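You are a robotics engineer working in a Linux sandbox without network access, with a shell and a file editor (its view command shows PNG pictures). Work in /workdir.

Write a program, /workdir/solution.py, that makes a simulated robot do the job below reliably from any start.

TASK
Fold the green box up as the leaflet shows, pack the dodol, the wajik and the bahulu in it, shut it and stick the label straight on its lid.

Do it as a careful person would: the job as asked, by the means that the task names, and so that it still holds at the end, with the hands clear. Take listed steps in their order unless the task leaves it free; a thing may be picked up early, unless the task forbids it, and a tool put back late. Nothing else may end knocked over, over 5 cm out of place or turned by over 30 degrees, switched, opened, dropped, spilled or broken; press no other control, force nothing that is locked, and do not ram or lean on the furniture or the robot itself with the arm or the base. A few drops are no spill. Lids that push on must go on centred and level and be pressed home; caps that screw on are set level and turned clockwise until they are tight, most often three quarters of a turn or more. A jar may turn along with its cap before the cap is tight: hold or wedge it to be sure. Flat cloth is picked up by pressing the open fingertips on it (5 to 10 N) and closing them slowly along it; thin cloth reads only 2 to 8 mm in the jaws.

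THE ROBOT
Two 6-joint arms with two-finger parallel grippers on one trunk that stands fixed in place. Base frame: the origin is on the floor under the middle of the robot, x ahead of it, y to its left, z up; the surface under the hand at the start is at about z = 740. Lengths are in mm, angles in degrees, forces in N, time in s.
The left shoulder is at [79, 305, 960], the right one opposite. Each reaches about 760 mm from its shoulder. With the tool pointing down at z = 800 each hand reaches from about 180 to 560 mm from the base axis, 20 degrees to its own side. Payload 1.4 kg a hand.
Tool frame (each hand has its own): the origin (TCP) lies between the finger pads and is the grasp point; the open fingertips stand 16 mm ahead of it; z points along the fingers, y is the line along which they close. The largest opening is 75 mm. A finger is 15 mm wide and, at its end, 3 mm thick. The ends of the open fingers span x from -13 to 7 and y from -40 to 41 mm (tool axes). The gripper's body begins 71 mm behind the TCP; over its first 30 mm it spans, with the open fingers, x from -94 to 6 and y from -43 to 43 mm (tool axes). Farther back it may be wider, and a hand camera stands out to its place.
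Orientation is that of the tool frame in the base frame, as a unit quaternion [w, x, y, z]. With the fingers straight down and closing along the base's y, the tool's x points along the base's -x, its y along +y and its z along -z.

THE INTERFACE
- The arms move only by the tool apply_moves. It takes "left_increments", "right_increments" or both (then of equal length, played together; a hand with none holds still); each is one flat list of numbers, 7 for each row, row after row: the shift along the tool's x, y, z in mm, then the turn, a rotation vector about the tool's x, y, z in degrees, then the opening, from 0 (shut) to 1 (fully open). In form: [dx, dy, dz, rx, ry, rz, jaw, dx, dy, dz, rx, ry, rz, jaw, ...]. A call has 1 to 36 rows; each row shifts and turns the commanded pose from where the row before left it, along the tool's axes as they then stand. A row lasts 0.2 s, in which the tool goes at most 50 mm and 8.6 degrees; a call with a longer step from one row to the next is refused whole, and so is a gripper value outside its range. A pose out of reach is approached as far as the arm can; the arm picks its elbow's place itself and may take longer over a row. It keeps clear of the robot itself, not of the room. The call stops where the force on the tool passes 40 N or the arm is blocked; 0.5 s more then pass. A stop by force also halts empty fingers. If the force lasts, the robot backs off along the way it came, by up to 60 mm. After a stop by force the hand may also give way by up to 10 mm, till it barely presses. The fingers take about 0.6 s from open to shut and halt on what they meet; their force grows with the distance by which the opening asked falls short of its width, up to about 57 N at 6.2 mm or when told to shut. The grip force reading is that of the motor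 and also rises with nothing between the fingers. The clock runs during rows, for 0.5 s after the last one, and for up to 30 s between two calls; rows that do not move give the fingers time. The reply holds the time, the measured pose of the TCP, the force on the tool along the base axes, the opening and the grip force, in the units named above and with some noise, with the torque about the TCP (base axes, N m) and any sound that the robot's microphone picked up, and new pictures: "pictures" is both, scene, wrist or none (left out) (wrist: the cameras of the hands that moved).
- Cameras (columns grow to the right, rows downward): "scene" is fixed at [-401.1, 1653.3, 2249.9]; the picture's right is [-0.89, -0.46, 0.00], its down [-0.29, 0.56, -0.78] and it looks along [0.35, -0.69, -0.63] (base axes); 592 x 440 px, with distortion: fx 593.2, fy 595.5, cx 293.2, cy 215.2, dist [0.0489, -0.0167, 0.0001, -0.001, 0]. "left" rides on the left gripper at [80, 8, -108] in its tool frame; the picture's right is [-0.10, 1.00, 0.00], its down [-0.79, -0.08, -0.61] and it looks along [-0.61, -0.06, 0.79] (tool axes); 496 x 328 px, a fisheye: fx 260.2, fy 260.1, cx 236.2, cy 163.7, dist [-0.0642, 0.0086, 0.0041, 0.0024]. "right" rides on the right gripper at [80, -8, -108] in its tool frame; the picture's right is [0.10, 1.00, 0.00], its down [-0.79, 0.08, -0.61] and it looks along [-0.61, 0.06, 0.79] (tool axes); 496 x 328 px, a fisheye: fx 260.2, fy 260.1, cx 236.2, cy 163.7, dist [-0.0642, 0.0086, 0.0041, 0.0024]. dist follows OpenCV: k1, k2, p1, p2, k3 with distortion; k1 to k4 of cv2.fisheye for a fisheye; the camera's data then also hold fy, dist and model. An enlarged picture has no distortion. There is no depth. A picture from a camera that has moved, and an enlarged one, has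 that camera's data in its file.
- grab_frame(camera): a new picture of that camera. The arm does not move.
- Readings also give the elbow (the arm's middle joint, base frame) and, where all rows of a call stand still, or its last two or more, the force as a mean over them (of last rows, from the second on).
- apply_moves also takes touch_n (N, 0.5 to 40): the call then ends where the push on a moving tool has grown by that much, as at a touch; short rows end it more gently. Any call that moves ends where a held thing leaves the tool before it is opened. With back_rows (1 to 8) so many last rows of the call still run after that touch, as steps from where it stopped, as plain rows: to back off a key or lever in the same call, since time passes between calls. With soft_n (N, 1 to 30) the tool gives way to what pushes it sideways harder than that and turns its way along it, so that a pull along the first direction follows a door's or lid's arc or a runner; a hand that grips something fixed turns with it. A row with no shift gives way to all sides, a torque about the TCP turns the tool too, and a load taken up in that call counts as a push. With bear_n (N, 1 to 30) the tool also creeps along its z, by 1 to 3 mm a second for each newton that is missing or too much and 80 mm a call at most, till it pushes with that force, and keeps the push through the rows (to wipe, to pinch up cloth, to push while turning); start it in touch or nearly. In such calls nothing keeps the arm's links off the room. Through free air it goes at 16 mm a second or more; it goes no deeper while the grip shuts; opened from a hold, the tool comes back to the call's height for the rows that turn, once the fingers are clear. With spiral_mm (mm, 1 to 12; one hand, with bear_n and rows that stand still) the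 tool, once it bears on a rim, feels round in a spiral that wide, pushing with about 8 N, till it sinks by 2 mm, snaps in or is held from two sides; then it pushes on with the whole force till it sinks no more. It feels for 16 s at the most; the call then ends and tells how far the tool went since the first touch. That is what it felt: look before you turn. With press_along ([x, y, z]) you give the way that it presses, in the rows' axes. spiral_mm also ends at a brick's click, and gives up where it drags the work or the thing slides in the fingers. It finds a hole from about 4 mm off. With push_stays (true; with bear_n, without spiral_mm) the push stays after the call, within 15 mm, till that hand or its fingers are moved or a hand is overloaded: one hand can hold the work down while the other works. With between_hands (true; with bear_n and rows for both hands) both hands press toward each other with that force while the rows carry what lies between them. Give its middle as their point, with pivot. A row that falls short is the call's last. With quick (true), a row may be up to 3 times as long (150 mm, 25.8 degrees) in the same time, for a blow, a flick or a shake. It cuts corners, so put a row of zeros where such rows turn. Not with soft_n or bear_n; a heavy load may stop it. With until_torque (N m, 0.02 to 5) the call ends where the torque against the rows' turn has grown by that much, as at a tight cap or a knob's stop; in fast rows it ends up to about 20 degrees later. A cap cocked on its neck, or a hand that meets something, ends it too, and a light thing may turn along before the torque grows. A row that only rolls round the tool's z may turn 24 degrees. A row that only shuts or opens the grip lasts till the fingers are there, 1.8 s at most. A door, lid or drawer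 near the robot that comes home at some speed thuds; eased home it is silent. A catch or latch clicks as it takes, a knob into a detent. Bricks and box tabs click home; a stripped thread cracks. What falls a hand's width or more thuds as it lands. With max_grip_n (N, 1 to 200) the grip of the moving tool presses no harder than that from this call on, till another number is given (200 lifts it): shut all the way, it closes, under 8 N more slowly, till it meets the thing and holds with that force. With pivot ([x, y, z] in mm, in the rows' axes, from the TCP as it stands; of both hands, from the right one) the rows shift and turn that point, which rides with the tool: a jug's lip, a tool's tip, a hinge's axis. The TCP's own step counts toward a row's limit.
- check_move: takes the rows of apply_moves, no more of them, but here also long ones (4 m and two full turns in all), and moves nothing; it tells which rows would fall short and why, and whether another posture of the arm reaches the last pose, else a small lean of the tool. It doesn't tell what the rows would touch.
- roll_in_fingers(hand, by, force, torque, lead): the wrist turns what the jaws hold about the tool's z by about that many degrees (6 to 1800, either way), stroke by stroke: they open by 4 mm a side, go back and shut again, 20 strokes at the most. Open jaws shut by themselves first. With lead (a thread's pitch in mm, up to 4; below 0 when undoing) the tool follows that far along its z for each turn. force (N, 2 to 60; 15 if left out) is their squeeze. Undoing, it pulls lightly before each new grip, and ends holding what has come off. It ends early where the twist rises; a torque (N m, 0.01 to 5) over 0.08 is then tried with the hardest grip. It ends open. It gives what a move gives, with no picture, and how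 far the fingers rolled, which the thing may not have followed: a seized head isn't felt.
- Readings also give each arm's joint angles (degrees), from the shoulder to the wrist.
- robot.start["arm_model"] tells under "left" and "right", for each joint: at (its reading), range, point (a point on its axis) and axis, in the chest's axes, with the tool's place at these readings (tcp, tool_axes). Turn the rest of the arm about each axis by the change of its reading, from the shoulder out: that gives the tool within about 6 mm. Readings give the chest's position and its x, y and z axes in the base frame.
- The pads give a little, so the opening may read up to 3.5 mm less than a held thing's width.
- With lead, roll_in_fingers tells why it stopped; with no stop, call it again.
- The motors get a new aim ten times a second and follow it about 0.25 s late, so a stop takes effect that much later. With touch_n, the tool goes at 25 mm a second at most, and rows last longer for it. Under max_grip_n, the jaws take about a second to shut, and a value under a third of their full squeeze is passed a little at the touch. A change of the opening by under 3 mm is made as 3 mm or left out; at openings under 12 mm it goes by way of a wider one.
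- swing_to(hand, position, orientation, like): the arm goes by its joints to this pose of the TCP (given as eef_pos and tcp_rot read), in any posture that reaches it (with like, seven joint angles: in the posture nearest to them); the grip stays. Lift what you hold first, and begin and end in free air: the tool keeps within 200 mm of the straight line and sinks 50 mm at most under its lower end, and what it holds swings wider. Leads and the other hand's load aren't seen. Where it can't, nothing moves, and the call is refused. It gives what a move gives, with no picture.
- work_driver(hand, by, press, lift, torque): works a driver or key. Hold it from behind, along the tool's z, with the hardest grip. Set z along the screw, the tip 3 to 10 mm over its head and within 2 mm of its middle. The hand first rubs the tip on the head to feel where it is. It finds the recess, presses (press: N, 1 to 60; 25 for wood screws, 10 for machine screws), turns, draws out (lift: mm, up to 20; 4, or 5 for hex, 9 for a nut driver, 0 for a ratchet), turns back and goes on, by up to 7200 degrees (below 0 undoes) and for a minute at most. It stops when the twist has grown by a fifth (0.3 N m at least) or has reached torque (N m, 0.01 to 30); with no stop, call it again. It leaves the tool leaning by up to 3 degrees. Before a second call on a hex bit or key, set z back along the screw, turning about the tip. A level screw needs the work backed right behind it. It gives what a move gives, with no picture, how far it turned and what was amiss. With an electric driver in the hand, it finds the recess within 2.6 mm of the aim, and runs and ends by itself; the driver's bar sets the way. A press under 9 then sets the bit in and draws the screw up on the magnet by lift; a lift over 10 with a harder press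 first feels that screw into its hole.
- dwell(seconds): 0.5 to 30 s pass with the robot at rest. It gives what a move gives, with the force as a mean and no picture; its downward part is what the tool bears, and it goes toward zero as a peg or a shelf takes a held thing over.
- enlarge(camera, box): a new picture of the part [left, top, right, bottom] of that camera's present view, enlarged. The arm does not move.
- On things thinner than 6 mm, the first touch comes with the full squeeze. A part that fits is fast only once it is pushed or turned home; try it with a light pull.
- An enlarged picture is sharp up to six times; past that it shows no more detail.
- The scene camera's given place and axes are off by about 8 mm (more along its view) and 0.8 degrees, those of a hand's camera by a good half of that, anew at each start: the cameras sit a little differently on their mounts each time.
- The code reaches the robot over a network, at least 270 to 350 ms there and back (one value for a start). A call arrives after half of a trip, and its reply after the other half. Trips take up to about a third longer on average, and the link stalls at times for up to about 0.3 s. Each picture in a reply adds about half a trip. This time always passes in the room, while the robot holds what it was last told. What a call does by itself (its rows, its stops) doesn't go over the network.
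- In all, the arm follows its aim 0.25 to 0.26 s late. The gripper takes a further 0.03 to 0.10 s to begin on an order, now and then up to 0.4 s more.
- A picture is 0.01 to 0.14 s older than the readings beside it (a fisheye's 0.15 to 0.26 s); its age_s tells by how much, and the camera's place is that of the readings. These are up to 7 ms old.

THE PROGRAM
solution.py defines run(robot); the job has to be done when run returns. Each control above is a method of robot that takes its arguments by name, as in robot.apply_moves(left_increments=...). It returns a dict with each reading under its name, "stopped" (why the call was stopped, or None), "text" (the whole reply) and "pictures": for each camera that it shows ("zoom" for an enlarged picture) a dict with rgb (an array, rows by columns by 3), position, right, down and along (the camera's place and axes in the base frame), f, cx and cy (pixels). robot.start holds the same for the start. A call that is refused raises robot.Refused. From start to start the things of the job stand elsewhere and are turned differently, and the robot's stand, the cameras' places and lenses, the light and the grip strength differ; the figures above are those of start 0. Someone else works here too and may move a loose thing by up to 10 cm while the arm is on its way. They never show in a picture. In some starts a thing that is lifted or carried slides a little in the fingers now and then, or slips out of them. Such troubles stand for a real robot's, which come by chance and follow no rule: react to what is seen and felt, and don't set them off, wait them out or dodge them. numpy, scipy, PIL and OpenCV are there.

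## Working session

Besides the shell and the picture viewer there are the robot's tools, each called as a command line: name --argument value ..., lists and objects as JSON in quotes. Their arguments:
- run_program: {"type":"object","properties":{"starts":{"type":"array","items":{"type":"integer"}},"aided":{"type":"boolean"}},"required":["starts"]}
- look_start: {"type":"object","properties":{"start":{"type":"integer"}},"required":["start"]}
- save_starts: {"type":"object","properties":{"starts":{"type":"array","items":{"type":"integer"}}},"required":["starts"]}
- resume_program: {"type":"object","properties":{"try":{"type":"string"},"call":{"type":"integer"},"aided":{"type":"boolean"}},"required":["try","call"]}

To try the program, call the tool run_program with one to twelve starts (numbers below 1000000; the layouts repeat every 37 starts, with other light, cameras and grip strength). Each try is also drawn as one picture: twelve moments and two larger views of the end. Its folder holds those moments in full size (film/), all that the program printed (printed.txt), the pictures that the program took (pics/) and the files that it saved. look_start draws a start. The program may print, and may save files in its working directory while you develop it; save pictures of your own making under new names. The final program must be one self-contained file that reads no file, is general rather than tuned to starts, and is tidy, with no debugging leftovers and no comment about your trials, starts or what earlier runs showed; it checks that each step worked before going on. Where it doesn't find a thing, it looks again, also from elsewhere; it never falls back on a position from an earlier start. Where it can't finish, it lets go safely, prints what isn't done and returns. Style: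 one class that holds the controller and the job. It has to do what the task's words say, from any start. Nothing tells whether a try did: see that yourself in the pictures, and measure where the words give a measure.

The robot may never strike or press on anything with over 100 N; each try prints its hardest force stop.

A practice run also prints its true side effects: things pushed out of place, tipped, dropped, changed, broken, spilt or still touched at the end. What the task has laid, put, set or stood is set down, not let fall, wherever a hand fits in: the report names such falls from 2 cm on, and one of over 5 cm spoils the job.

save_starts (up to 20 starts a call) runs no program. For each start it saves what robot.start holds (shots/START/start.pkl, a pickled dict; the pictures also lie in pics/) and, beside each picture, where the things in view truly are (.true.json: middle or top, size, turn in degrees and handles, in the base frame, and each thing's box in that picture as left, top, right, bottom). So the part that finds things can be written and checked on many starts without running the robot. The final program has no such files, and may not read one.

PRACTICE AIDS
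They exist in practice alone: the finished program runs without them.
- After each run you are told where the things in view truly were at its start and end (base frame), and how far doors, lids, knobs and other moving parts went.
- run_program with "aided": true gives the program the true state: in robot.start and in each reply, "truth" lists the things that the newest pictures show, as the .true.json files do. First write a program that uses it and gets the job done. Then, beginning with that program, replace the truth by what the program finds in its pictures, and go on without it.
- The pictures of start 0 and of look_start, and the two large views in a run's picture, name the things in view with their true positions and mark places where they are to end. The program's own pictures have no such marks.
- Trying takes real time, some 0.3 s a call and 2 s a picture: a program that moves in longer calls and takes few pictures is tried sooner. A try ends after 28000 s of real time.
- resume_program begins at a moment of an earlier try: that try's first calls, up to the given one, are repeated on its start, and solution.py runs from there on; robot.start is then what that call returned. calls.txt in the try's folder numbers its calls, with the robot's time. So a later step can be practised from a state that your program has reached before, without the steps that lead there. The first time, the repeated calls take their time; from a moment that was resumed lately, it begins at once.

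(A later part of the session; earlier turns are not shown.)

```bash
cd /workdir; cat src/15_room.py; ./sm.sh runs/026_start9/out.txt | cut -c1-170
```

```text
    # ---------------------------------------------------------------- clearance

    def build_gripper(self):
        """Balls (x, y, z, radius) that fill the shut fingers and the rest of the left hand."""
        finger, rim = [], []
        for depth in (2, 7, 13, 20, 28, 37, 47, 58, 70):
            r = np.interp(depth, (0, 28, 66), (1.5, 3.6, 11.5))
            back = -6.5 - 0.85 * depth + r
            row = np.linspace(back, 6.5 - r, 2 + int((6 - back) / max(2 * r, 11)))
            finger += [(x, r, -depth, r) for x in row]
            rim += [depth in (2, 37, 70) and x in (row[0], row[-1]) for x in row]
        palm = [(x, y, -96, 14) for x in (-80, -56, -32, -8) for y in (-30, -10, 10, 30)]
        rest = [(-44, 0, z, 31) for z in (-136, -161, -186)] + [(x, 5, -142, 7) for x in (0, 20, 40, 60)] + [(86, 8, -135, 16)]
        self.fingers = np.vstack([finger, np.array(finger) * (1, -1, 1, 1)])
        self.hand = np.vstack([self.fingers, palm, rest])
        self.radii = np.r_[self.hand[:, 3], 31, 29, 35, 35, [32] * 6]
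        self.rim = np.flatnonzero(rim * 2 + [abs(ball[1]) > 20 for ball in palm] + [True] * (len(rest) + 9) + [False])

    def hand_balls(self, h, goal, jaw):
        """Centres of the balls that fill a hand."""
        opening = np.sign(self.hand[:, 1]) * (np.arange(len(self.hand)) < len(self.fingers))
        return carry(goal, self.hand[:, :3] * (1, SIDE[h], 1)
                     + Y * (opening * SIDE[h] * np.asarray(jaw)[..., None] / 2)[..., None])

    def balls(self, h, q, jaw):
        """Centres of the balls that fill an arm, in its own reckoning."""
        tool, points, axes = self.chain(self.arms[h], q)
        wrist = carry(tool, (-44, 0, -183))
        out = unit(points[..., 4, :] - wrist)
        more = [wrist + out * 45, wrist + out * 68] + [points[..., 3, :] + axes[..., 3, :] * d for d in (12, -12)]
        more += [points[..., 3, :] + (points[..., 2, :] - points[..., 3, :]) * t for t in np.linspace(0.2, 1, 5)]
        more.append(points[..., 1, :])
        return np.concatenate([self.hand_balls(h, tool, jaw), np.stack(more, -2)], -2)

    def true_balls(self, h, q, jaw):
        a = self.arms[h]
        return carry(self.base(a, a.learnt), self.balls(h, q + a.learnt[:6] + a.learnt[18:] * self.torques(a, q), jaw))

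    def body(self, h, q, jaw, push=0):
        """An arm's balls as the robot reckons them from its orders, and as they truly are."""
        return np.stack([self.balls(h, q + push * (SOFTNESS + GIVE), jaw), self.true_balls(h, q, jaw)], -3)

    def stance(self, h):
        a = self.arms[h]
        return self.body(h, a.q, a.jaw, a.push)

    def slabs(self, angles=None, place=np.eye(4)):
        """The panels that stand off the table and the sweets in the box, as slabs (pose, low corner, high corner)."""
        return {**{name: (place @ fold, np.r_[panel.outline.min(0), 0], np.r_[panel.outline.max(0), 2 * HALF_CARD])
                   for (name, panel), fold in zip(self.panels.items(), self.folded(angles).values())
                   if (panel.outline @ fold[2, :2]).max() + fold[2, 3] > 8},
                **{name: block(place @ spot, SWEET) for name, spot in self.packed.items()}}

    def box_slabs(self):
        return self.slabs(place=self.box) if self.box_places else {}

    def gap(self, centres, slabs, touch=()):
        """What balls have to spare from slabs. The fingers may come nearer, and may touch some."""
        is_finger = np.arange(centres.shape[-2]) < len(self.fingers)
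        spare, gaps = self.radii[:len(is_finger)] + np.where(is_finger, 2, 7), np.full(centres.shape[:-2], 99.0)
        for name, (place, low, high) in slabs.items():
            first = len(self.fingers) if name in touch else 0
            distance = box_distance(carry(inv(place), centres[..., first:, :]), low, high)
            gaps = np.minimum(gaps, (distance - spare[first:]).min(-1))
        return gaps

    def room(self, body, touch=()):
        """What an arm has to spare from the robot's trunk and mast, its own shoulder, the table and the things that stand about."""
        true, count = body[..., 1, :, :], len(self.fingers)
        trunk = (box_distance(body[..., self.rim, :], *PLATE) - self.radii[self.rim]).min(-1) - (25, 8)
        above = true[..., 2] - self.radii - TABLE
        table = np.minimum(above[..., count:].min(-1) - 7, np.where(above[..., :count].min(-1) < -4, -9, 99))
        hand, (elbow, shoulder) = self.rim[:-9], np.moveaxis(body[..., 0, -2:, None, :], -3, 0)
        offs, along = body[..., 0, hand, :] - shoulder, unit(elbow - shoulder)
        own = norm(offs - along * np.maximum(dot(offs, along), 0)[..., None]) - self.radii[hand] - 62
        return np.min([trunk.min(-1), table, own.min(-1), true[..., 0].min(-1, where=abs(true[..., 1]) < 90, initial=200) - 95,
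                       self.gap(true, self.obstacles, touch)], 0)

    def apart(self, one, other):
        """What two arms have to spare from each other."""
        p, q, radii = one[..., self.rim, :], other[..., self.rim, :], self.radii[self.rim]
        square = dot(p, p)[..., None] + dot(q, q)[..., None, :] - 2 * p @ np.swapaxes(q, -1, -2)
        return ((np.sqrt(np.maximum(square, 0)) - radii - radii[:, None]).min((-1, -2)) - (29, 12)).min(-1)

    def between(self, a, start, end, step=38):
        """Rows of joint angles that lead evenly from one posture to another."""
        poses = self.chain(a, np.linspace(start, end, 9))[0]
        steps = six(inv(poses[:-1]) @ poses[1:])
        count = int(8 * max(norm(steps[:, 3:]).max() / step, norm(steps[:, :3]).max() / 8)) + 1
        return np.linspace(start, end, count + 1)[1:]

    def route(self, h, goal, jaw):
        """Rows of joint angles that take a hand to a pose through free air, or None."""
        a, other = self.arms[h], self.stance(OTHER[h])
        slabs = self.box_slabs()
        end = self.motor_angles(h, goal)[0]

        def room(q):
            body = self.body(h, np.stack([q, q], 1), np.array([jaw, a.jaw]))
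            true = body[..., 1, :, :]
            return np.min([self.room(body), self.apart(body, other), self.gap(true, slabs) - a.load,
                           true[..., 2].min(-1) - TABLE - 12 - a.load], (0, 2))

        def tries():
            for ups in (0, 0), (0, 50), (50, 0), (50, 50), (50, 120), (120, 50), (120, 120), (200, 200):
                yield [shift(0, 0, up) @ p for p, up in zip((a.goal, goal), ups) if up]
            for back in 40, 90:
                yield [a.goal @ shift(0, 0, -back), goal @ shift(0, 0, -back)]
            for _ in range(150):
                ends = [[p @ shift(0, 0, -self.random.uniform(20, 110)), shift(0, 0, self.random.uniform(20, 70)) @ p][self.random.integers(2)]
                        for p in (a.goal, goal)]
                via = shift(self.random.normal(0, 70, 3) + (0, 40 * SIDE[h], 70))
                yield [p for p in (ends[0], via @ ends[0], via @ ends[1], ends[1]) if self.random.random() < 0.7]

        first, last = room(np.array([a.q, end]))
        best, best_spare = None, -99
        for k, vias in enumerate(tries()):
            stops, spare = self.motor_angles(h, np.array([*vias, goal]))
            if spare[:-1].min(initial=9) < 0:
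                continue
            path = np.vstack([self.between(a, p, q, 19) for p, q in zip([a.q, *stops], stops)])
            count = np.arange(len(path))
            spare = (room(path) - np.min([first + count * 1.5, last + count[::-1] * 1.5, 13.5 + 0 * count], 0)).min()
            if spare > best_spare:
                best, best_spare = stops, spare
            if best_spare > -1.5 - k / 13:
                return np.vstack([self.between(a, p, q) for p, q in zip([a.q, *best], best)])
        return None

    def travel(self, h, goal, jaw=None):
        a = self.arms[h]
        jaw = a.jaw if jaw is None else jaw
        path = self.route(h, goal, jaw)
        if path is None:
            raise Snag(f"the {h} hand has no free way")
        a.goal, a.jaw, a.effort, a.push, orders = goal, jaw, np.zeros(7), np.zeros(6), []
        for q in path:
            a.q, a.sense = q, np.clip(a.sense + (q - a.q) / 0.25, -1, 1)
            orders.append(self.order(a))
        self.send({h: orders})

    def park(self, h):
        goal = pose(aimed(-Z, (-1, -0.3 * SIDE[h], 0)), (260, 420 * SIDE[h], 930))
        if norm(self.arms[h].goal[:3, 3] - goal[:3, 3]) > 40:
            self.travel(h, goal)

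    def reach(self, h, goal, jaw=None, body=None):
        """Brings a hand to a pose, with the other one out of the way of it and of its work."""
        jaw = self.arms[h].jaw if jaw is None else jaw
        body = self.body(h, self.motor_angles(h, goal)[0], jaw) if body is None else body
        if self.apart(body, self.stance(OTHER[h])).min() < 25 or self.route(h, goal, jaw) is None:
            self.park(OTHER[h])
        self.travel(h, goal, jaw)
# runs/026_start9/out.txt

95 lever left inner l [318 16 -88] c43 | li=21(20)
118 fold left inner from 70 to 115 l [316 17 -88] !STOPPED stopped in row 13 (left hand): the held thing left the tool; t !STOPPED stopped in row 2 (left hand): the held 
136 lever right inner r [318 19 -88] c61 | ri=19(19)
160 fold right inner from 70 to 115 r [314 23 -91] !STOPPED stopped in row 12 (right hand): the held thing left the tool;  !STOPPED stopped in row 4 (right hand): the hel
177 slide by left inner l [316 24 -91] to [256 -22 -83] c79 | lt=2(1) li=55(54)
192 lever tuck r [262 -32 -81] c85 !STOPPED stopped in row 13 (right hand): the arm was blocked (hand on s !SNAG the arm stopped: stopped in row 13 (right hand): the arm 
223 lever tuck r [264 -33 -81] c98 !STOPPED stopped in row 12 (right hand): the arm was blocked; the comma !SNAG the arm stopped: stopped in row 12 (right hand): the arm 
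255 lever right wing r [222 -38 -85] c111 | rw=21(21)
277 fold right wing from 70 to 150 r [223 -40 -86. ] c121 !SNAG the flap is not in the fingers | rw=22(22)
294 fold right wing from 70 to 105 r [219 -42 -80] !STOPPED stopped in row 13 (right hand): the held thing left the tool;  c130 !SNAG the flap is not in the fingers | rw=
308 fold right wing from 60 to 95 r [221 -27 -76] c137 | rw=47(47)
323 fold right wing from 90 to 150 l [227 -18 -75] c145 | rw=86(86)
359 lever left wing l [225 -10 -75] c154 | li=54(41) lw=19(17)
391 fold left wing from 70 to 105 l [222 -8 -75] !STOPPED stopped in row 14 (left hand): the held thing left the tool; t c166 !SNAG the flap is not in the fingers | lw=24
407 fold left wing from 70 to 105 l [228 -20. -79] !STOPPED stopped in row 13 (left hand): the held thing left the tool; t c174 !SNAG the flap is not in the fingers | lw=
420 fold left wing from 60 to 95 l [238. -56 -83] c181 | lw=46(47) rw=88(85)
435 fold left wing from 90 to 150 r [243 -61 -84] c189 !STOPPED stopped in row 11 (right hand): the force on the tool passed i !SNAG the arm stopped: stopped in row 11 (r
462 fold left wing from 90 to 150 r [ 209 -117 -92] c199 | lw=90(90)
492 lever tuck r [ 209 -124 -92] c208 | tuck=21(24)
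516 fold tuck from 70 to 140 r [ 209 -123 -92] !STOPPED stopped in row 14 (right hand): the held thing left the tool;  !STOPPED stopped in row 1 (right hand): the held th
533 fold tuck from 70 to 140 r [ 197 -129 -93] !STOPPED stopped in row 14 (right hand): the held thing left the tool;  c228 | tuck=85(86)
566 slide by tuck r [ 226 -124 -93] to [ 311 -44 -117] c238 | tuck=85(87)
583 lever front r [ 311 -44. -115] c245 | front=12(14)
609 lever front r [ 317 -50 -115] c255 | front=26(28)
632 fold front from 70 to 105 l [ 317 -48 -116] c265 | front=61(52)
657 fold front from 90 to 142 r [ 320. -42. -117] c275 | front=83(83) tuck=83(87)
700 lid back r [ 330. -51. -116] c286 !STOPPED stopped in row 2 (right hand): the arm was blocked; the comman !SNAG the arm stopped: stopped in row 2 (right hand): the ar
748 lid back r [ 309 -21 -122] c309 !STOPPED right hand out of reach, approached as far as the arm can row  !SNAG the arm stopped: right hand out of reach, approached as 
```

```bash
cd /workdir; cat > stat.py <<'E'
import sys,re,glob,collections
C=collections.defaultdict(collections.Counter); T=collections.defaultdict(list)
for f in sorted(glob.glob(sys.argv[1]+'/out.txt')):
    bs=re.split(r'(?m)^(?==== )',open(f).read())[1:]
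    ts=[float(re.search(r't=([\d.]+)',b)[1]) for b in bs]
    for i,b in enumerate(bs):
        title=re.match(r'=== (.*) by (left|right) t=',b)[1]; key=re.sub(r'left |right ','',title)
        if len(sys.argv)>2: key=re.sub(r' from.*','',key)
        m=re.search(r'SNAG (.*)',b); why='ok'
        if m: why=re.sub(r'the arm stopped: |stopped in row \d+ |\((left|right) hand\): |the |left |right ','',m[1])[:26]
        if 'held thing left' in b: why+='+left'
        C[key][why]+=1
        if i+1<len(bs): T[key].append(ts[i+1]-ts[i])
for k in sorted(C): print(k, f'{sum(T[k])/max(len(T[k]),1):.0f}s', dict(C[k]))
E
python3 stat.py 'runs/026_*'; cat src/10_arm.py | sed -n 95,232p
```

```text
fold front from 60 to 95 16s {'ok+left': 1}
fold front from 70 to 105 19s {'ok+left': 4, 'flap is not in fingers+left': 2, 'flap is not in fingers': 1, 'ok': 1}
fold front from 70 to 142 26s {'flap is not in fingers': 4, 'flap is not in fingers+left': 4, 'ok': 2, 'hand out of reach, approac': 1, 'ok+left': 3}
fold front from 90 to 142 46s {'ok': 9, 'flap is not in fingers': 1, 'ok+left': 1}
fold inner from 60 to 95 19s {'flap is not in fingers+left': 1, 'ok': 1}
fold inner from 70 to 105 17s {'flap is not in fingers': 2, 'flap is not in fingers+left': 2, 'ok': 2}
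fold inner from 70 to 115 16s {'flap is not in fingers+left': 7, 'ok+left': 14, 'flap is not in fingers': 1, 'ok': 3, 'force on tool passed its l+left': 1}
fold tuck from 70 to 105 16s {'ok+left': 1, 'hand out of reach, approac': 1, 'flap is not in fingers': 1}
fold tuck from 70 to 140 28s {'flap is not in fingers+left': 4, 'ok+left': 5}
fold tuck from 72 to 140 31s {'ok': 2, 'flap is not in fingers': 4}
fold tuck from 90 to 140 33s {'ok': 9, 'ok+left': 2, 'flap is not in fingers': 6, 'flap is not in fingers+left': 2}
fold wing from 60 to 95 16s {'ok+left': 3, 'flap is not in fingers+left': 1, 'ok': 4, 'flap is not in fingers': 1}
fold wing from 70 to 105 16s {'ok+left': 4, 'ok': 5, 'flap is not in fingers+left': 13, 'flap is not in fingers': 9, 'force on tool passed its l': 1}
fold wing from 70 to 150 23s {'flap is not in fingers+left': 4, 'flap is not in fingers': 4, 'ok+left': 3, 'ok': 2}
fold wing from 84 to 95 22s {'ok+left': 1}
fold wing from 90 to 150 29s {'flap is not in fingers': 2, 'ok+left': 1, 'force on tool passed its l': 3, 'ok': 9, 'flap is not in fingers+left': 1}
lever front 27s {'ok': 17}
lever inner 25s {'ok': 21, 'hand out of reach, approac': 1}
lever tuck 27s {'ok': 10, 'arm was blocked (hand on s': 17, 'arm was blocked; commanded': 10, 'arm was blocked; commanded+left': 2}
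lever wing 28s {'ok': 21, 'arm was blocked; commanded': 1, 'arm was blocked; commanded+left': 1}
lid back 55s {'ok': 10, 'force on tool passed its l': 10, 'hand has no free way': 1, 'flap is not in fingers': 3, 'arm was blocked; commanded': 11, 'hand out of reach, approac': 3}
push front 50s {'ok': 2}
push tuck 50s {'ok': 7}
push wing 42s {'ok': 7}
slide by front 31s {'ok': 29, 'flap is not in fingers': 1}
slide by inner 28s {'ok': 11, 'ok+left': 1}
slide by tuck 19s {'ok': 4}
slide by wing 17s {'ok': 18}
                  (0.4, points[..., 4, :], 3), (1.0, carry(tool, (-40, 0, -126)), 5))
        return sum(dot(np.cross(centre[..., None, :] - points, -9.81 * mass * Z), axes) * (np.arange(6) <= link)
                   for mass, centre, link in masses) / 1000

    @staticmethod
    def base(a, learnt):
        return shift(a.points[0]) @ motion(learnt[6:12]) @ shift(-a.points[0])

    def true_pose(self, a, q, learnt):
        """Where the fingertips truly are when the motors of the unloaded arm read q."""
        return self.base(a, learnt) @ self.chain(a, q + learnt[:6] + learnt[18:] * self.torques(a, q))[0]

    def motor_angles(self, h, goal):
        """The readings at which the fingertips truly are at these poses, and the reach to spare."""
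        a = self.arms[h]
        true, spare = self.solve(a, inv(self.base(a, a.learnt)) @ goal)
        q = true - a.learnt[:6]
        q = q - a.learnt[18:] * self.torques(a, q)
        return q, np.minimum(spare, np.minimum(q - a.range[:, 0], a.range[:, 1] - q).min(-1))

    def joints(self, h):
        """The joint angles as read, less what the arm gives under the force that it exerts."""
        a = self.arms[h]
        return self.solve(a, self.read_pose(h))[0] - GIVE * a.push

    def where(self, h):
        """The true pose of the fingertips now."""
        return self.true_pose(self.arms[h], self.joints(h), self.arms[h].learnt)

    def width(self, h):
        return self.reply[h + "_grip_width"]

    # ---------------------------------------------------------------- moving

    def resync(self, h):
        """Takes the hand's present pose for what it was last told."""
        a = self.arms[h]
        a.effort, a.push, a.sense = np.zeros(7), np.zeros(6), np.zeros(6)
        a.told, a.q, a.goal = self.read_pose(h), self.joints(h), self.where(h)

    def expand(self, h, ways, step):
        """Rows (pose, effort, jaw) that lead the hand through the waypoints. An effort is force, at and twist."""
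        a = self.arms[h]
        goal, effort, jaw, rows = a.goal, a.effort, a.jaw, []
        for way in ways if isinstance(ways, list) else [ways]:
            way = way if isinstance(way, dict) else to(way)
            end = goal if way["goal"] is None else way["goal"]
            end_effort = np.r_[way.get("force", effort[:3]), way.get("at", effort[3:6]),
                               way.get("twist", 0 if "force" in way else effort[6])]
            turn, line = six(inv(goal) @ end)[:3], end[:3, 3] - goal[:3, 3]
            if abs(way.get("jaw", jaw) - jaw) >= 3 or way.get("jaw") in (0, OPEN):
                jaw = way["jaw"]
            landing = -line[2] / 6 * (end[2, 3] - abs(end[2, 1]) * jaw / 2 < TABLE + 12)
            n = max(way.get("rows", 1), int(np.ceil(max(norm(line) / way.get("step", step), norm(turn) / 7.5, landing) - 1e-6)))
            for t in np.arange(1, n + 1) / n:
                rows.append((pose(goal[:3, :3] @ spin(turn, t), goal[:3, 3] + line * t), effort + (end_effort - effort) * t, jaw))
            goal, effort = end, end_effort
        return rows

    def move(self, plans, step=30, **options):
        """Leads one hand or both through their waypoints, allowing for friction and for the soft joints."""
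        plans = {h: self.expand(h, ways, step) for h, ways in plans.items()}
        solved = {}
        for h, rows in plans.items():
            a = self.arms[h]
            goals, efforts, _ = map(np.array, zip(*rows))
            q, spare = self.motor_angles(h, goals)
            if spare.min() < -1.5:
                raise Snag(f"the {h} hand can't reach there")
            solved[h] = q, self.torques(a, q, efforts[:, :3], efforts[:, 3:6]) + self.chain(a, q)[2][..., 2] * efforts[:, 6:] / 1000
        orders = {}
        for h, (q, pushes) in solved.items():
            a, orders[h] = self.arms[h], []
            for angles, a.push, (a.goal, a.effort, a.jaw) in zip(q, pushes, plans[h]):
                a.q, a.sense = angles, np.clip(a.sense + (angles - a.q) / 0.25, -1, 1)
                orders[h].append(self.order(a))
        self.send(orders, **options)

    @staticmethod
    def order(a):
        """The joint angles and the opening that an arm has to be told."""
        return a.q + DEAD_BAND * a.sense + a.push * (SOFTNESS + GIVE), 0 if a.load else a.jaw

    def settle(self, *hands, times=2, within=1.0):
        """Nudges the joints that friction has left off their aim."""
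        for _ in range(times):
            orders = {}
            for h in hands:
                a = self.arms[h]
                if norm(a.goal[:3, 3] - self.where(h)[:3, 3]) < within:
                    continue
                off = a.q - self.joints(h)
                further = np.where(off * a.sense > 0, a.sense + off / DEAD_BAND, np.sign(off))
                a.sense = np.where(abs(off) > (0.08, 0.08, 0.08, 0.2, 0.2, 0.3), further, a.sense)
                orders[h] = [self.order(a)]
            if orders:
                self.send(orders)

    def send(self, orders, **options):
        """Plays rows of joint angles and openings. A flap that shifts in the fingers halts a call, which is then taken up again."""
        count, aims, done = max(map(len, orders.values())), {}, 0
        for h, order in orders.items():
            a, (q, jaws) = self.arms[h], zip(*order, *order[-1:] * (count - len(order)))
            aims[h] = self.chain(a, np.clip(q, a.range[:, 0] + 0.4, a.range[:, 1] - 0.4))[0], jaws
        while done < count:
            rows, reached = {h: [] for h in aims}, []
            while done < count:
                steps = {h: six(shift(0, 0, TIP) @ inv(self.arms[h].told) @ aims[h][0][done] @ shift(0, 0, -TIP)) for h in aims}
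                n = 1 + int(max(max(norm(step[:3]) / 8.5, norm(step[3:]) / 49) for step in steps.values()))
                if len(reached) + n > 36:
                    break
                for h, (poses, jaws) in aims.items():
                    parts = motion(steps[h] * np.arange(n + 1)[:, None] / n)
                    rows[h] += [[*d[3:], *d[:3], min(jaws[done] / OPEN, 1)] for d in six(inv(parts[:-1]) @ parts[1:])]
                    self.arms[h].told = poses[done]
                reached, done = reached + [done] * n, done + 1
            self.reply = self.robot.apply_moves(**{h + "_increments": np.ravel(r).tolist() for h, r in rows.items()}, **options)
            fault = self.reply["stopped"] or next((k + str(v) for k, v in self.reply.items() if "out of reach" in k), "")
            row = re.search(r"row (\d+).*held thing left", fault)
            if row and not any(self.arms[h].load for h in aims):
                done = min(reached[min(int(row[1]), len(reached) - 1)], count - 1)
                for h in aims:
                    self.arms[h].told = self.read_pose(h)
            elif fault:
                for h in aims:
                    self.resync(h)
                raise Snag("the arm stopped: " + fault)

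    def await_jaws(self, h):
        """Gives closing fingers the time to meet what is between them."""
        for _ in range(5):
            before = self.width(h)
            self.reply = self.robot.apply_moves(**{h + "_increments": [0] * 7})
            if before - self.width(h) < 0.5:
                return

    def wait(self, seconds):
        self.reply = self.robot.dwell(seconds=seconds)
```

```bash
cd /workdir; grep -h "SNAG the arm stopped" runs/026_*/out.txt | grep blocked | sed -E 's/row [0-9]+/row N/' | sort | uniq -c | sort -rn | cut -c1-260 | head -8; python3 blk.py runs/026_start9 'lever tuck' 'tf|l|bw' 3; python3 blk.py runs/026_start22 'lever tuck' 'tf|l|bw' 4
```

```text
     22 SNAG the arm stopped: stopped in row N (right hand): the arm was blocked; the commanded pose is now the measured one
     17 SNAG the arm stopped: stopped in row N (right hand): the arm was blocked (hand on something outside); the commanded pose is now the measured one
      3 SNAG the arm stopped: stopped in row N (left hand): the arm was blocked; the commanded pose is now the measured one
=== lever tuck by right t=192 cost -22 along [-1 -0 -9] box [262 -32 -81]
[85] near t=199 | r tip[41 246 11] err[0 -1 0] F[0 1 -0] w75 B258,-27,742,-79,0
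[88] press t=204 | r tip[39 249 2] err[-1 2 -0 ] F[-0 1 17 ] w66 B261,-27,742,-79,0
STOPPED stopped in row 13 (right hand): the arm was blocked (hand on something outside);
look right [95] [264 -33 -81] NEW tuck=8(8)~0 0.2s
=== lever tuck by right t=223 cost -20 along [-1 -0 -9] box [264 -33 -81]
[98] near t=230 | r tip[43 240 6] err[1 -7 -4] F[-0 1 8] w74 B259,-27,743,-79,1 l=-1 tf=1.2
[101] press t=235 | r tip[41 248 1] err[-1 2 -0] F[-0 -1 20] w65 B264,-31,743,-78,1 l=-1 tf=1.1
STOPPED stopped in row 12 (right hand): the arm was blocked;
look right [108] [222 -38 -85] NEW tuck=6(6)~0 0.3s
=== lever tuck by right t=492 cost -33 along [ 0 -0 -10 ] box [209 -124 -92]
[208] near t=499 | r tip[52 241 2] err[4 -6 -7] F[0 -2 5] w74 B209,-118,742,-90,0 tf=6.8
[211] press t=504 | r tip[48 250 -0] err[0 3 -2] F[-1 2 22] w66 B209,-118,742,-90,0 tf=6.8
[212] lift t=513 | r tip[49 236 14] err[1 -6 -8] F[-2 -1 23] w53 B209,-118,742,-90,0 tf=54.7
[213] leave t=516 | r tip[49 243 54] err[ 1 -4 -11] F[-0 0 0] w75 B208,-117,742,-90,0 tf=24.0
look right [214] [209 -123 -92] NEW tuck=21(24)~1 0.2s
=== lever tuck by right t=206 cost -10 along [-1 -0 -9] box [305 -178 -88]
[94] near t=213 | r tip[-4 244 5] err[2 -4 -4] F[0 -1 0] w74 B315,-173,742,-87,0
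[97] press t=218 | r tip[-2 252 1] err[3 5 -0] F[-0 3 18] w65 B317,-173,742,-87,0
STOPPED stopped in row 13 (right hand): the arm was blocked (hand on something outside);
look right [104] [306 -181 -88] NEW tuck=14(14)~0 0.2s
```

```bash
cd /workdir; python3 - <<'E'
import re,glob
for f in sorted(glob.glob('runs/026_*/out.txt')):
    bs=re.split(r'(?m)^(?==== )',open(f).read())[1:]
    for b in bs:
        m=re.match(r'=== fold (.*) from (\d+) to (\d+) by (\w)\w+ t=(\d+)\S* cost (\S+) along (\[.*?\])',b)
        if not m or int(m[2])>72 or f[-10:-8] not in ('t9','22','t2','t5'): continue
        p=re.search(r'\] pinch.*?tip(\[.*?\]) err(\[.*?\]) F(\[.*?\]) w([\d.]+) B(\S+)(.*)',b)
        k={'front':'fw','tuck':'tf','left inner':'liw','right inner':'riw','left wing':'llw','right wing':'rlw'}[m[1]]
        a=p and re.search(' '+k+r'=(\S+)',p[6])
        print(f[14:-8],m[1],m[2],m[4],re.sub(r'\.\d?| (?= )','',m[7]+(p[1]+p[2] if p else '')),p and p[4],p and p[5].split(',')[-1],a and a[1],'FAIL' if 'not in the' in b else 'ok','L'*('held thing' in b))
E
```

```text
2 front 70 r [ 0 3 -9][ 41 -78 36][-3 -9 -5] 0.0 0 20.7 FAIL L
2 front 70 l [ 5 3 -8][-41 -68 46][0 0 2] 2.6 0 67.3 ok 
2 left inner 70 r [ 3 -2 -9][-181 -6 32][ 1 -0 -8] 2.2 0 56.6 ok L
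2 right inner 70 r [-3 0 -9][176 -5 36][-4 -4 -1] 2.2 0 58.1 ok L
2 left wing 70 r [ 3 2 -9][-92 171 40][ 5 -15 5] 2.2 0 65.9 ok 
2 right wing 70 r [-3 -0 -9][ 93 166 38][ -6 -14 3] 2.1 0 66.7 ok 
22 left inner 70 l [ 3 0 -9][-178 -2 40][ 3 -2 1 ] 2.9 0 55.6 ok L
22 right inner 70 r [-3 0 -9][183 1 38][ 1 0 -1] 0.0 0 20.5 FAIL L
22 right inner 70 r [-3 0 -9][174 -0 37][-4 -0 2] 3.5 0 55.2 ok L
22 left wing 70 r [ 3 5 -8][-103 178 30][-3 -7 -6] 7.7 0 36.1 FAIL L
22 left wing 70 r [ 3 5 -8][-103 181 35][-3 -4 -1] 6.4 0 44.9 FAIL L
22 left wing 60 r [ 4 5 -7][-101 179 40 ][ 4 -5 5] 2.6 0 54.7 ok L
22 right wing 70 r [-3 2 -9][102 172 25][ 2 -14 -11] 0.0 1 15.6 FAIL L
22 right wing 70 r [-2 6 -7 ][102 169 32][ -0 -15 -11] 0.0 0 18.8 FAIL 
22 right wing 70 r [-3 5 -8][100 178 35][ 0 -8 -3] 0.0 0 20.1 FAIL 
22 right wing 60 r [-3 6 -6][108 180 30][ 2 -5 -4] 6.7 0 42.6 FAIL L
22 right wing 70 r [-3 5 -8][103 178 30][ 3 -6 -6] 6.7 0 33.0 FAIL L
22 right wing 70 r [-3 2 -9][103 181 33][ 3 -4 -1] 3.5 0 36.5 ok L
22 right wing 70 r [-3 2 -9][107 176 26][ 8 -9 -9] 2.9 0 25.6 ok L
22 right wing 70 r [-3 2 -9][107 182 33][ 7 -4 -6] 7.4 0 43.1 FAIL L
22 right wing 70 r [-3 2 -9][102 184 33][ 3 -2 -1] 6.7 0 40.4 FAIL 
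22 right wing 60 r [-4 2 -8][101 190 41][-3 3 9] 1.9 0 58.5 ok 
22 front 70 l [-2 3 -9][-75 -72 32 ][ 3 -4 -6] 0.0 0 21.0 FAIL L
22 front 70 r [-5 3 -8][ 51 -78 34][12 -8 -9] 0.0 0 25.7 FAIL L
22 front 70 l [ 0 3 -9][-71 -65 38][0 1 2] 2.6 0 68.2 ok L
22 tuck 72 r [-2 -1 -9][ 42 221 69][ 0 -0 2] 0.0 12 62.5 FAIL 
5 front 70 l [ 0 3 -9][ 71 -67 33][ 0 0 -3] 7.9 0 52.9 FAIL 
5 front 70 l [ 0 3 -9][ 73 -59 29][ 3 5 -4 ] 2.7 0 66.1 ok L
5 left wing 70 r [ 3 -0 -9][-96 184 36][ 3 2 -0] 2.2 0 68.1 ok L
5 tuck 70 r [ 2 -3 -9] None None None ok 
5 tuck 70 r [ 2 -3 -9][-37 243 38][ 3 7 -2] 7.9 0 42.9 FAIL 
5 tuck 70 l [-5 -3 -8][-49 228 43][ 3 -7 4] 2.2 0 66.2 ok L
5 right wing 70 l [-3 5 -8][107 183 37][ 5 -3 -4] 6.1 0 52.9 FAIL L
5 right wing 70 l [-3 5 -8][ 84 186 43][-13 -0 11] 2.2 0 64.2 ok L
5 right inner 70 l [-3 0 -9][197 4 31][15 4 -8] 0.0 0 19.8 FAIL L
5 right inner 70 l [-3 0 -9][183 -0 37][ 2 -0 -0] 0.0 0 16.7 FAIL 
5 right inner 60 l [-5 0 -8][180 0 47 ][-7 0 10] 2.2 0 46.3 ok 
5 left inner 70 r [ 3 0 -9][-189 1 37][-7 0 -3] 7.9 0 36.9 FAIL L
5 left inner 70 r [ 3 0 -9] None None None ok L
5 left inner 70 r [ 3 0 -9][-205 6 19][-24 5 -16] 0.0 0 14.8 FAIL L
5 left inner 70 r [ 3 0 -9][-187 1 43][-4 2 -0] 5.5 0 41.6 ok 
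5 tuck 72 r [ 5 -0 -8][ 0 224 73][-4 3 5] 0.0 12 60.5 FAIL 
5 front 70 r [ 5 3 -8][-41 -70 33][-3 -4 -8] 2.2 0 69.9 ok L
9 left inner 70 l [ 3 0 -9][-181 1 35][-0 1 -2] 2.1 0 57.3 ok L
9 right inner 70 r [-3 0 -9][181 -7 39][-0 -7 -0] 2.9 0 56.6 ok L
9 right wing 70 r [-3 5 -8][110 174 29][ 9 -11 -8] 8.3 0 38.4 FAIL 
9 right wing 70 r [-3 0 -9][102 177 25][ 3 -3 -9] 0.0 0 21.4 FAIL L
9 right wing 60 r [-5 0 -8][103 182 42][-2 1 8] 2.2 0 55.4 ok 
9 left wing 70 l [ 3 0 -9][-105 182 35][-5 1 -2] 0.0 0 23.1 FAIL L
9 left wing 70 l [ 3 0 -9][-102 181 29][-4 0 -3] 0.0 0 20.3 FAIL L
9 left wing 60 l [ 5 0 -8][-102 186 40][3 5 8] 1.9 0 59.2 ok 
9 tuck 70 r [-2 -3 -9][ 43 232 30][ 2 -1 -7] 7.4 0 56.4 FAIL L
9 tuck 70 r [-2 -3 -9][-11 240 35][-6 8 5] 2.9 0 69.2 ok L
9 front 70 l [ 5 3 -8][-66 -68 33][-0 -1 -3] 2.2 1 68.4 ok 
```

```bash
cd /workdir; cat dry.py | head -70; cat dr.sh mk.sh st.sh ck.sh; cat sim/tr.py; grep -n "lever" -A3 runs/026_start9/calls.txt | head -5; sed -n 88,91p runs/026_start9/calls.txt | cut -c1-400
```

```text
import glob, pickle, sys, time, os, json, re, traceback
os.environ['OPENBLAS_NUM_THREADS']='1'
exec(''.join(open(f).read() for f in sorted(glob.glob('/workdir/src/[0-8]*.py'))))
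np.set_printoptions(precision=0, suppress=True, linewidth=200)
EDGE={9:144,22:224,21:189,8:193,19:223}
class Dry(Packer):
    """Kinematics only."""
    def send(s, orders, **o): s.clock += .2*max(map(len,orders.values()))+.9
    def wait(s, t): s.clock += t
    def joints(s, h): return s.arms[h].q if hasattr(s.arms[h],'q') else Packer.joints(s,h)
    def width(s, h): return 46 if s.arms[h].load else max(s.arms[h].jaw, 2)
    def settle(s,*a,**k): s.clock += 1.5
    def adjust(s): pass
    def shoot(s, h): s.clock += .6; return SimpleNamespace(hand=h,q=s.arms[h].q,found={k:v[1] for k,v in s.things.items()})
    def look(s,*a,**k): return None
    def slipped(s,*a): return 0*Z
    def seek(s, name): s.clock += 5; return
    def seek_label(s): s.clock += 5
    def await_jaws(s, h): s.clock += 1
    def view_inside(s): s.clock += 5
    def persist(s, lack, f, n):
        if 'dodol' in lack or 'not shut' in lack: pickle.dump(s.__dict__|dict(get_bearings=None), open(f'/workdir/sim/out/dry{s.n}_{lack.split()[1]}.pkl','wb'))
        if lack.split()[1] == STOP: raise Snag('stop')
        if s.skip and s.skip not in lack: return
        s.skip=None; Packer.persist(s, lack, f, n)
    def label_on_lid(s, m): return shift(m) if s.log[-1].startswith('lay') else None
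    def begin(s, job):
        t=job.step.title
        s.log.append('>%d,%d,%d'%tuple(np.r_[job.way[-1,:2,3],heading(job.way[-1])]) if hasattr(job,'way') else re.sub(r' from.*','',t).replace('left ','l').replace('right ','r').replace('lever ','L').replace('fold ','F').replace('push ','P').replace(' the ','').replace(' ','').replace('wing','w').replace('inner','i').replace('front','f').replace('back','b').replace('ear','e').replace('tuck','t'))
        Packer.begin(s, job); s.ok=True
    def nudge(s, job):
        Packer.nudge(s, job); s.log.append('nudge')
    def recover(s, e): s.log.append('!'+str(e).split()[-1]); s.ok=False; Packer.recover(s,e)
    def inspect(s, h, after, *more):
        s.clock += 3
        if s.ok:
            s.angles.update(after)
            if any('outer' in k and v>85 for k,v in after.items()): s.angles.update({k:90 for k in s.angles if 'ear' in k and k.split()[0] in list(after)[0]},front=88,back=88)
            if len(s.log)>1 and s.log[-1]=='makeroom':
                for k,v in s.packed.items(): s.packed[k]=planar(np.sign(v[0,3])*54,3,0,3)
            if 'ear' not in s.log[-1] and s.log[-1][0] in '>F': s.box_places.append(s.box_places[-1]+s.random.normal(0,1,3)*(6,6,2))
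        s.ok=False
def load(n, seed=0):
    st=pickle.load(open(f'/workdir/shots/{n}/start.pkl','rb')); p=Dry(SimpleNamespace(start=st)); p.log=[]; p.clock=95; p.ok=False; p.random=np.random.default_rng(seed)
    T={t['name']:t for f in glob.glob(f'/workdir/shots/{n}/pics/*.true.json') for t in json.load(open(f))['things']}
    p.box_places=[np.r_[T['green box']['centre'][:2],T['green box']['yaw']]]
    for i,k in enumerate(SWEETS): t=T.get(k,dict(centre=[300+110*i,480],yaw=40*i)); p.note(k,planar(*t['centre'][:2],t['yaw']))
    t=T.get('label',dict(centre=[400,-380],yaw=-90)); L=planar(*t['centre'][:2],t['yaw']); p.note('label',L@shift(0,0,75)); p.note('feeder',L@shift(0,44,0))
    floor=carry(p.box,np.c_[p.panels['floor'].outline,np.zeros(4)])[:,0].min()
    p.table_edge=EDGE.get(n,min(floor-25,260,min(v[1][0,3] for v in p.things.values())-60))
    p.note_leaflet()
    p.get_bearings=lambda:None; p.T=T; p.n=n; p.skip=None
    return p
def again(n, stage):
    p=Dry.__new__(Dry); p.__dict__.update(pickle.load(open(f'/workdir/sim/out/dry{n}_{stage}.pkl','rb'))); p.get_bearings=lambda:None; p.skip=stage; p.log=[]; p.clock=0; p.note_leaflet(); return p
FROM, STOP = (sys.argv[2:]+['-','-'])[:2]
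def print(*a, **k): p.log.append(' '.join(map(str,a))) if 'again' not in a[0] else 0
if __name__=='__main__':
  for n in eval(sys.argv[1]):
    p=load(n%37,n) if FROM=='-' else again(n,FROM); t=time.time(); b=p.box_places[0]
    try: p.work()
    except Exception: p.log.append(traceback.format_exc()[-400:])
    sys.stdout.write(f"{n} {b} edge {p.table_edge:.0f} | {len(p.log)} steps {sum(x[0]=='>' for x in p.log)} slides {p.clock:.0f}s cpu {time.time()-t:.0f} | {re.sub(r'(( [^ ]+){1,4}?)\1{2,}',r'\1 ...',' '+' '.join(p.log))}\n"); sys.stdout.flush()
#!/bin/bash
# dr.sh "starts" from stop
cd /workdir; python3 -c "print(*$1,sep='\n')" | xargs -P2 -I{} python3 dry.py "[{}]" $2 $3 > v/dry.txt 2>&1; sort -n v/dry.txt
#!/bin/bash
# mk.sh [experiment]: builds solution.py
cd /workdir
if [ -z "$1" ]; then cat src/*.py > solution.py; elif [ $1 = x2 ]; then cat src/[0-8]*.py ex/dev.py ex/x2.py ex/res.py > solution.py; else cat src/[0-8]*.py ex/dev.py ex/x2.py ex/res.py ex/$1.py > solution.py; fi
python3 -m pyflakes solution.py 2>/dev/null; python3 -c "import ast;ast.parse(open('solution.py').read())"
#!/bin/bash
# st.sh start steps: a short stand-in run of solution.py
cd /workdir; cp solution.py /tmp/keep.py; echo "STEPS = ${2:-3}" >> solution.py; timeout 400 python3 sim/go.py $1; cp /tmp/keep.py solution.py
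grep -v '  look' sim/out/run_start$1/out.txt | cut -c1-150 | tail -${3:-6}
#!/bin/bash
# fresh ck0 for some starts
cd /workdir; cp solution.py /tmp/keep.py; echo "STEPS = 1
def experiment(p, first=0): start_up(p); checkpoint(p, 0)" >> solution.py
for n in "$@"; do python3 sim/go.py $n & [ $(jobs -r | wc -l) -ge 2 ] && wait -n; done; wait; cp /tmp/keep.py solution.py
"""Harness for single-step trials: from tr import *; p, r = fresh(start, angles, place)"""
import sys, os, time, pickle, traceback
os.environ['OPENBLAS_NUM_THREADS'] = '1'; sys.path.insert(0, '/workdir/sim'); import sim
from sim import *
d = '/workdir/sim/out/run_start9_' + os.environ.get('TAG', 't'); os.makedirs(d, exist_ok=True); os.chdir(d); open('prog.py', 'w').write(open('/workdir/solution.py').read()); sys.path.insert(0, d)
import prog
pre = dict(inner=45, top=8); pre2 = dict(pre, wing=88, tuck=82); pre3 = dict(pre2, front=83); pre4 = dict(pre3, back=82, lid=-62); pre6 = dict(pre4, front_ear=80, back_ear=80)
pre7 = dict(pre6, outer=90, top=90, inner=90, front=88, back=88, front_ear=90, back_ear=90)
def fresh(n, angles, place, seed=0, clear=True):
    state, r, calls = pickle.load(open(f'/workdir/sim/out/run_start{n}/ck0.pkl', 'rb')); p = prog.Dev(r)
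    p.__dict__.update({a: b for a, b in state.items() if a not in ('robot', 'panels', 'edges', 'hand', 'fingers', 'radii', 'rim')}); p.robot.n = calls; p.random = np.random.default_rng(seed)
    r.film = True; r.log = prog.OUT
    for name, v in angles.items():
        name = name.replace('_', ' ')
        for m in [name] if name in p.angles else ['left ' + name, 'right ' + name]: p.angles[m] = v; i = r.cn.index(m); r.d.qpos[r.ca[i]] = np.radians(v); r.rest[i] = v; p.unsure[m] = 3.
    for h in HANDS: p.park(h)
    def setb(body, P): a = r.m.jnt_qposadr[r.m.body(body).jntadr[0]]; r.d.qpos[a:a + 3] = P[:3, 3] / 1e3; r.d.qpos[a + 3:a + 7] = Rotation.from_matrix(P[:3, :3]).as_quat()[[3, 0, 1, 2]]
    r.setb = setb if False else None
    P = planar(*place, 740.05); setb('floor', inv(p.offset) @ P)
    if clear:
        for i, k in enumerate(prog.SWEETS): setb(k, planar(300 + 100 * i, 800, 0, 749.1)); p.note(k, None)
    r.d.qvel[:] = 0; mj.mj_forward(r.m, r.d); r.idle(1); p.box_places.append(np.array(place, float)); p.touched = True; p.adjust(); p.wait(.5); p.inspect('left', {})
    return p, r
def do(p, step, move=False):
    job = p.arrange(step, p.box)
    if not job: return None
    b0 = prog.true_place(p); ok = 'ok'
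    try: job.step.run(job)
    except prog.Snag as e: ok = str(e)[:30]; p.recover(e)
    p.wait(.5); return job, ok, prog.true_place(p) - b0
def keep(r): pickle.dump(r.frames, open('frames.pkl', 'wb'))
def resume(n, k, tag=''):
    state, r, calls = pickle.load(open(f'/workdir/sim/out/run_start{n}{tag}/ck{k}.pkl', 'rb')); p = prog.Dev(r)
    p.__dict__.update({a: b for a, b in state.items() if a not in ('robot', 'panels', 'edges', 'hand', 'fingers', 'radii', 'rim')}); p.robot.n = calls; r.film = True; r.log = prog.OUT
    return p, r
def show(views, name='/workdir/v/f.png', cols=3):
    ims = [np.uint8(v.rgb * (0.6 + 0.4 * v.free[..., None])) for v in views if v is not None]
    while len(ims) % cols: ims.append(ims[0] * 0)
    cv2.imwrite(name, np.vstack([np.hstack(ims[i:i + cols]) for i in range(0, len(ims), cols)])[..., ::-1])
88 204.5 s apply_moves
89 213.8 s apply_moves
90 215.3 s apply_moves
91 217.2 s apply_moves
```

```bash
cd /workdir; cp -r src /workdir/src_old026; cat > an20.py <<'E'
exec(open('dry.py').read().split("if __name__")[0])
import builtins
p=load(9); rows=[]
for f in sorted(glob.glob('runs/026_*/out.txt')):
    for b in re.split(r'(?m)^(?==== )',open(f).read())[1:]:
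        m=re.match(r'=== lever (.*) by (left|right) t=\S+ cost \S+ along \[(.*?)\] box \[(.*?)\]',b); t=re.search(r'\] near.*?tip\[(.*?)\]',b)
        if not m or not t: continue
        v=lambda s:np.array(s.split(),float); st=p.lever_step(m[1],48); h=m[2]; a=p.arms[h]; P=planar(*v(m[4]))
        g=st.phases['near'][0]['goal']; c=norm(g[:,:3,2]*10-v(m[3]))*9+norm(g[:,:3,3]-v(t[1]))
        w=st.phases['lift'][1:]; G=P@np.stack([x['goal'] for x in w],1); q,sp=p.motor_angles(h,G); c=c+99*(sp.min(1)<0); i=c.argmin(); q=q[i]
        push=p.torques(a,q,np.array([x['force'] for x in w]),np.array([x['at'][i] for x in w]))
        d=six(inv(p.chain(a,q)[0])@p.chain(a,q+push*(SOFTNESS+GIVE))[0]); r=re.search(r'row (\d+).*blocked',b)
        rows.append((norm(d[-1,3:]),m[1],h[0],norm(d[[0,3,-1],3:]),norm(d[[0,3,-1],:3]),(push*(SOFTNESS+GIVE))[-1],r and r[1]))
for r in sorted(rows,key=lambda r:r[0])[25::2]: builtins.print(*r[1:])
E
python3 an20.py
```

```text
front r [44. 56. 80.] [ 4.  6. 13.] [  0.   5.   2. -14.   8.  -4.] None
right wing r [38. 50. 82.] [ 5.  6. 14.] [  0.   4.   1. -16.   6.  -4.] None
front r [55. 56. 83.] [ 8.  5. 13.] [  0.   5.   2. -14.   8.  -4.] None
front l [48. 49. 84.] [ 7.  6. 14.] [  0.   5.   1. -17.   5.  -4.] None
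left inner l [34. 49. 84.] [ 5.  7. 16.] [  0.   4.   1. -18.  -4.   4.] None
front r [52. 63. 85.] [ 4.  6. 12.] [  0.   5.   2. -12.  10.  -4.] None
right inner l [54. 72. 87.] [ 3. 11. 16.] [ 0.  5.  3.  0. 14. -3.] None
front l [57. 72. 87.] [ 3.  9. 13.] [  0.   6.   2.  -5. -13.   4.] None
front l [46. 49. 87.] [ 8.  6. 15.] [  0.   4.   1. -18.   3.  -4.] None
right wing r [45. 51. 88.] [10.  9. 16.] [  0.   3.   0. -19.   4.   3.] None
front l [39. 47. 88.] [ 7.  8. 17.] [  0.   3.   0. -19.  -2.  -4.] None
right inner l [61. 55. 90.] [11.  7. 13.] [  0.   5.   1. -18.  -5.  -4.] None
front r [35. 52. 90.] [ 7.  8. 16.] [  0.   4.   1. -19.  -1.   4.] None
left wing r [59. 76. 92.] [ 3. 10. 14.] [ 0.  6.  3. -2. 14. -4.] None
left wing r [60. 80. 95.] [ 3. 11. 15.] [ 0.  6.  3.  0. 14. -4.] None
right wing r [48. 56. 96.] [ 8.  7. 16.] [  0.   4.   1. -20.   1.   4.] None
right wing r [49. 57. 97.] [ 8.  7. 15.] [  0.   5.   1. -20.   0.   4.] None
tuck l [61. 83. 98.] [ 4. 12. 16.] [  0.   6.   3.   2. -13.   4.] None
left wing r [ 61.  85. 101.] [ 4. 13. 17.] [  0.   6.   3.   4. -13.   4.] None
left wing r [ 72.  93. 106.] [ 7. 13. 17.] [ 0.  6.  3.  3. 13. -4.] None
left wing r [ 66.  97. 111.] [ 7. 15. 19.] [  0.   6.   3.   8. -12.   4.] None
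tuck r [ 52.  95. 117.] [ 5. 16. 22.] [ 0.  5.  3. 13. -9.  4.] None
tuck r [ 55. 102. 129.] [ 6. 18. 24.] [ 0.  5.  3. 15. -8.  4.] 12
tuck r [ 65. 108. 134.] [ 6. 18. 24.] [ 0.  6.  4. 14. -9.  4.] 12
tuck r [ 57. 107. 137.] [ 7. 18. 25.] [ 0.  5.  3. 16. -7.  4.] 12
tuck r [ 72. 115. 138.] [ 7. 18. 23.] [ 0.  6.  4. 13. -9.  4.] 13
tuck r [ 61. 109. 140.] [ 7. 19. 25.] [ 0.  6.  3. 16. -7.  4.] 12
tuck r [ 60. 110. 141.] [ 7. 19. 25.] [ 0.  5.  3. 16. -7.  4.] 12
tuck r [ 64. 112. 142.] [ 7. 19. 25.] [ 0.  6.  4. 16. -7.  4.] 12
tuck r [ 66. 115. 146.] [ 7. 19. 26.] [ 0.  6.  4. 16. -7.  4.] 12
tuck r [ 65. 115. 147.] [ 7. 19. 26.] [ 0.  6.  4. 16. -6.  4.] 12
tuck r [ 67. 116. 148.] [ 7. 19. 26.] [ 0.  6.  4. 16. -7.  4.] 12
tuck r [ 68. 117. 149.] [ 7. 19. 26.] [ 0.  6.  4. 16. -7.  4.] 12
left wing r [ 66. 117. 152.] [ 8. 20. 27.] [ 0.  6.  4. 17. -6.  4.] 12
tuck r [ 71. 121. 155.] [ 8. 20. 27.] [ 0.  6.  4. 17. -6.  4.] 12
tuck r [ 75. 123. 156.] [ 8. 20. 27.] [ 0.  6.  4. 16. -7.  4.] 12
tuck r [ 81. 130. 162.] [ 8. 20. 27.] [ 0.  7.  4. 16. -7.  4.] 12
tuck r [ 79. 130. 164.] [ 8. 21. 28.] [ 0.  7.  4. 16. -6.  4.] 12
```

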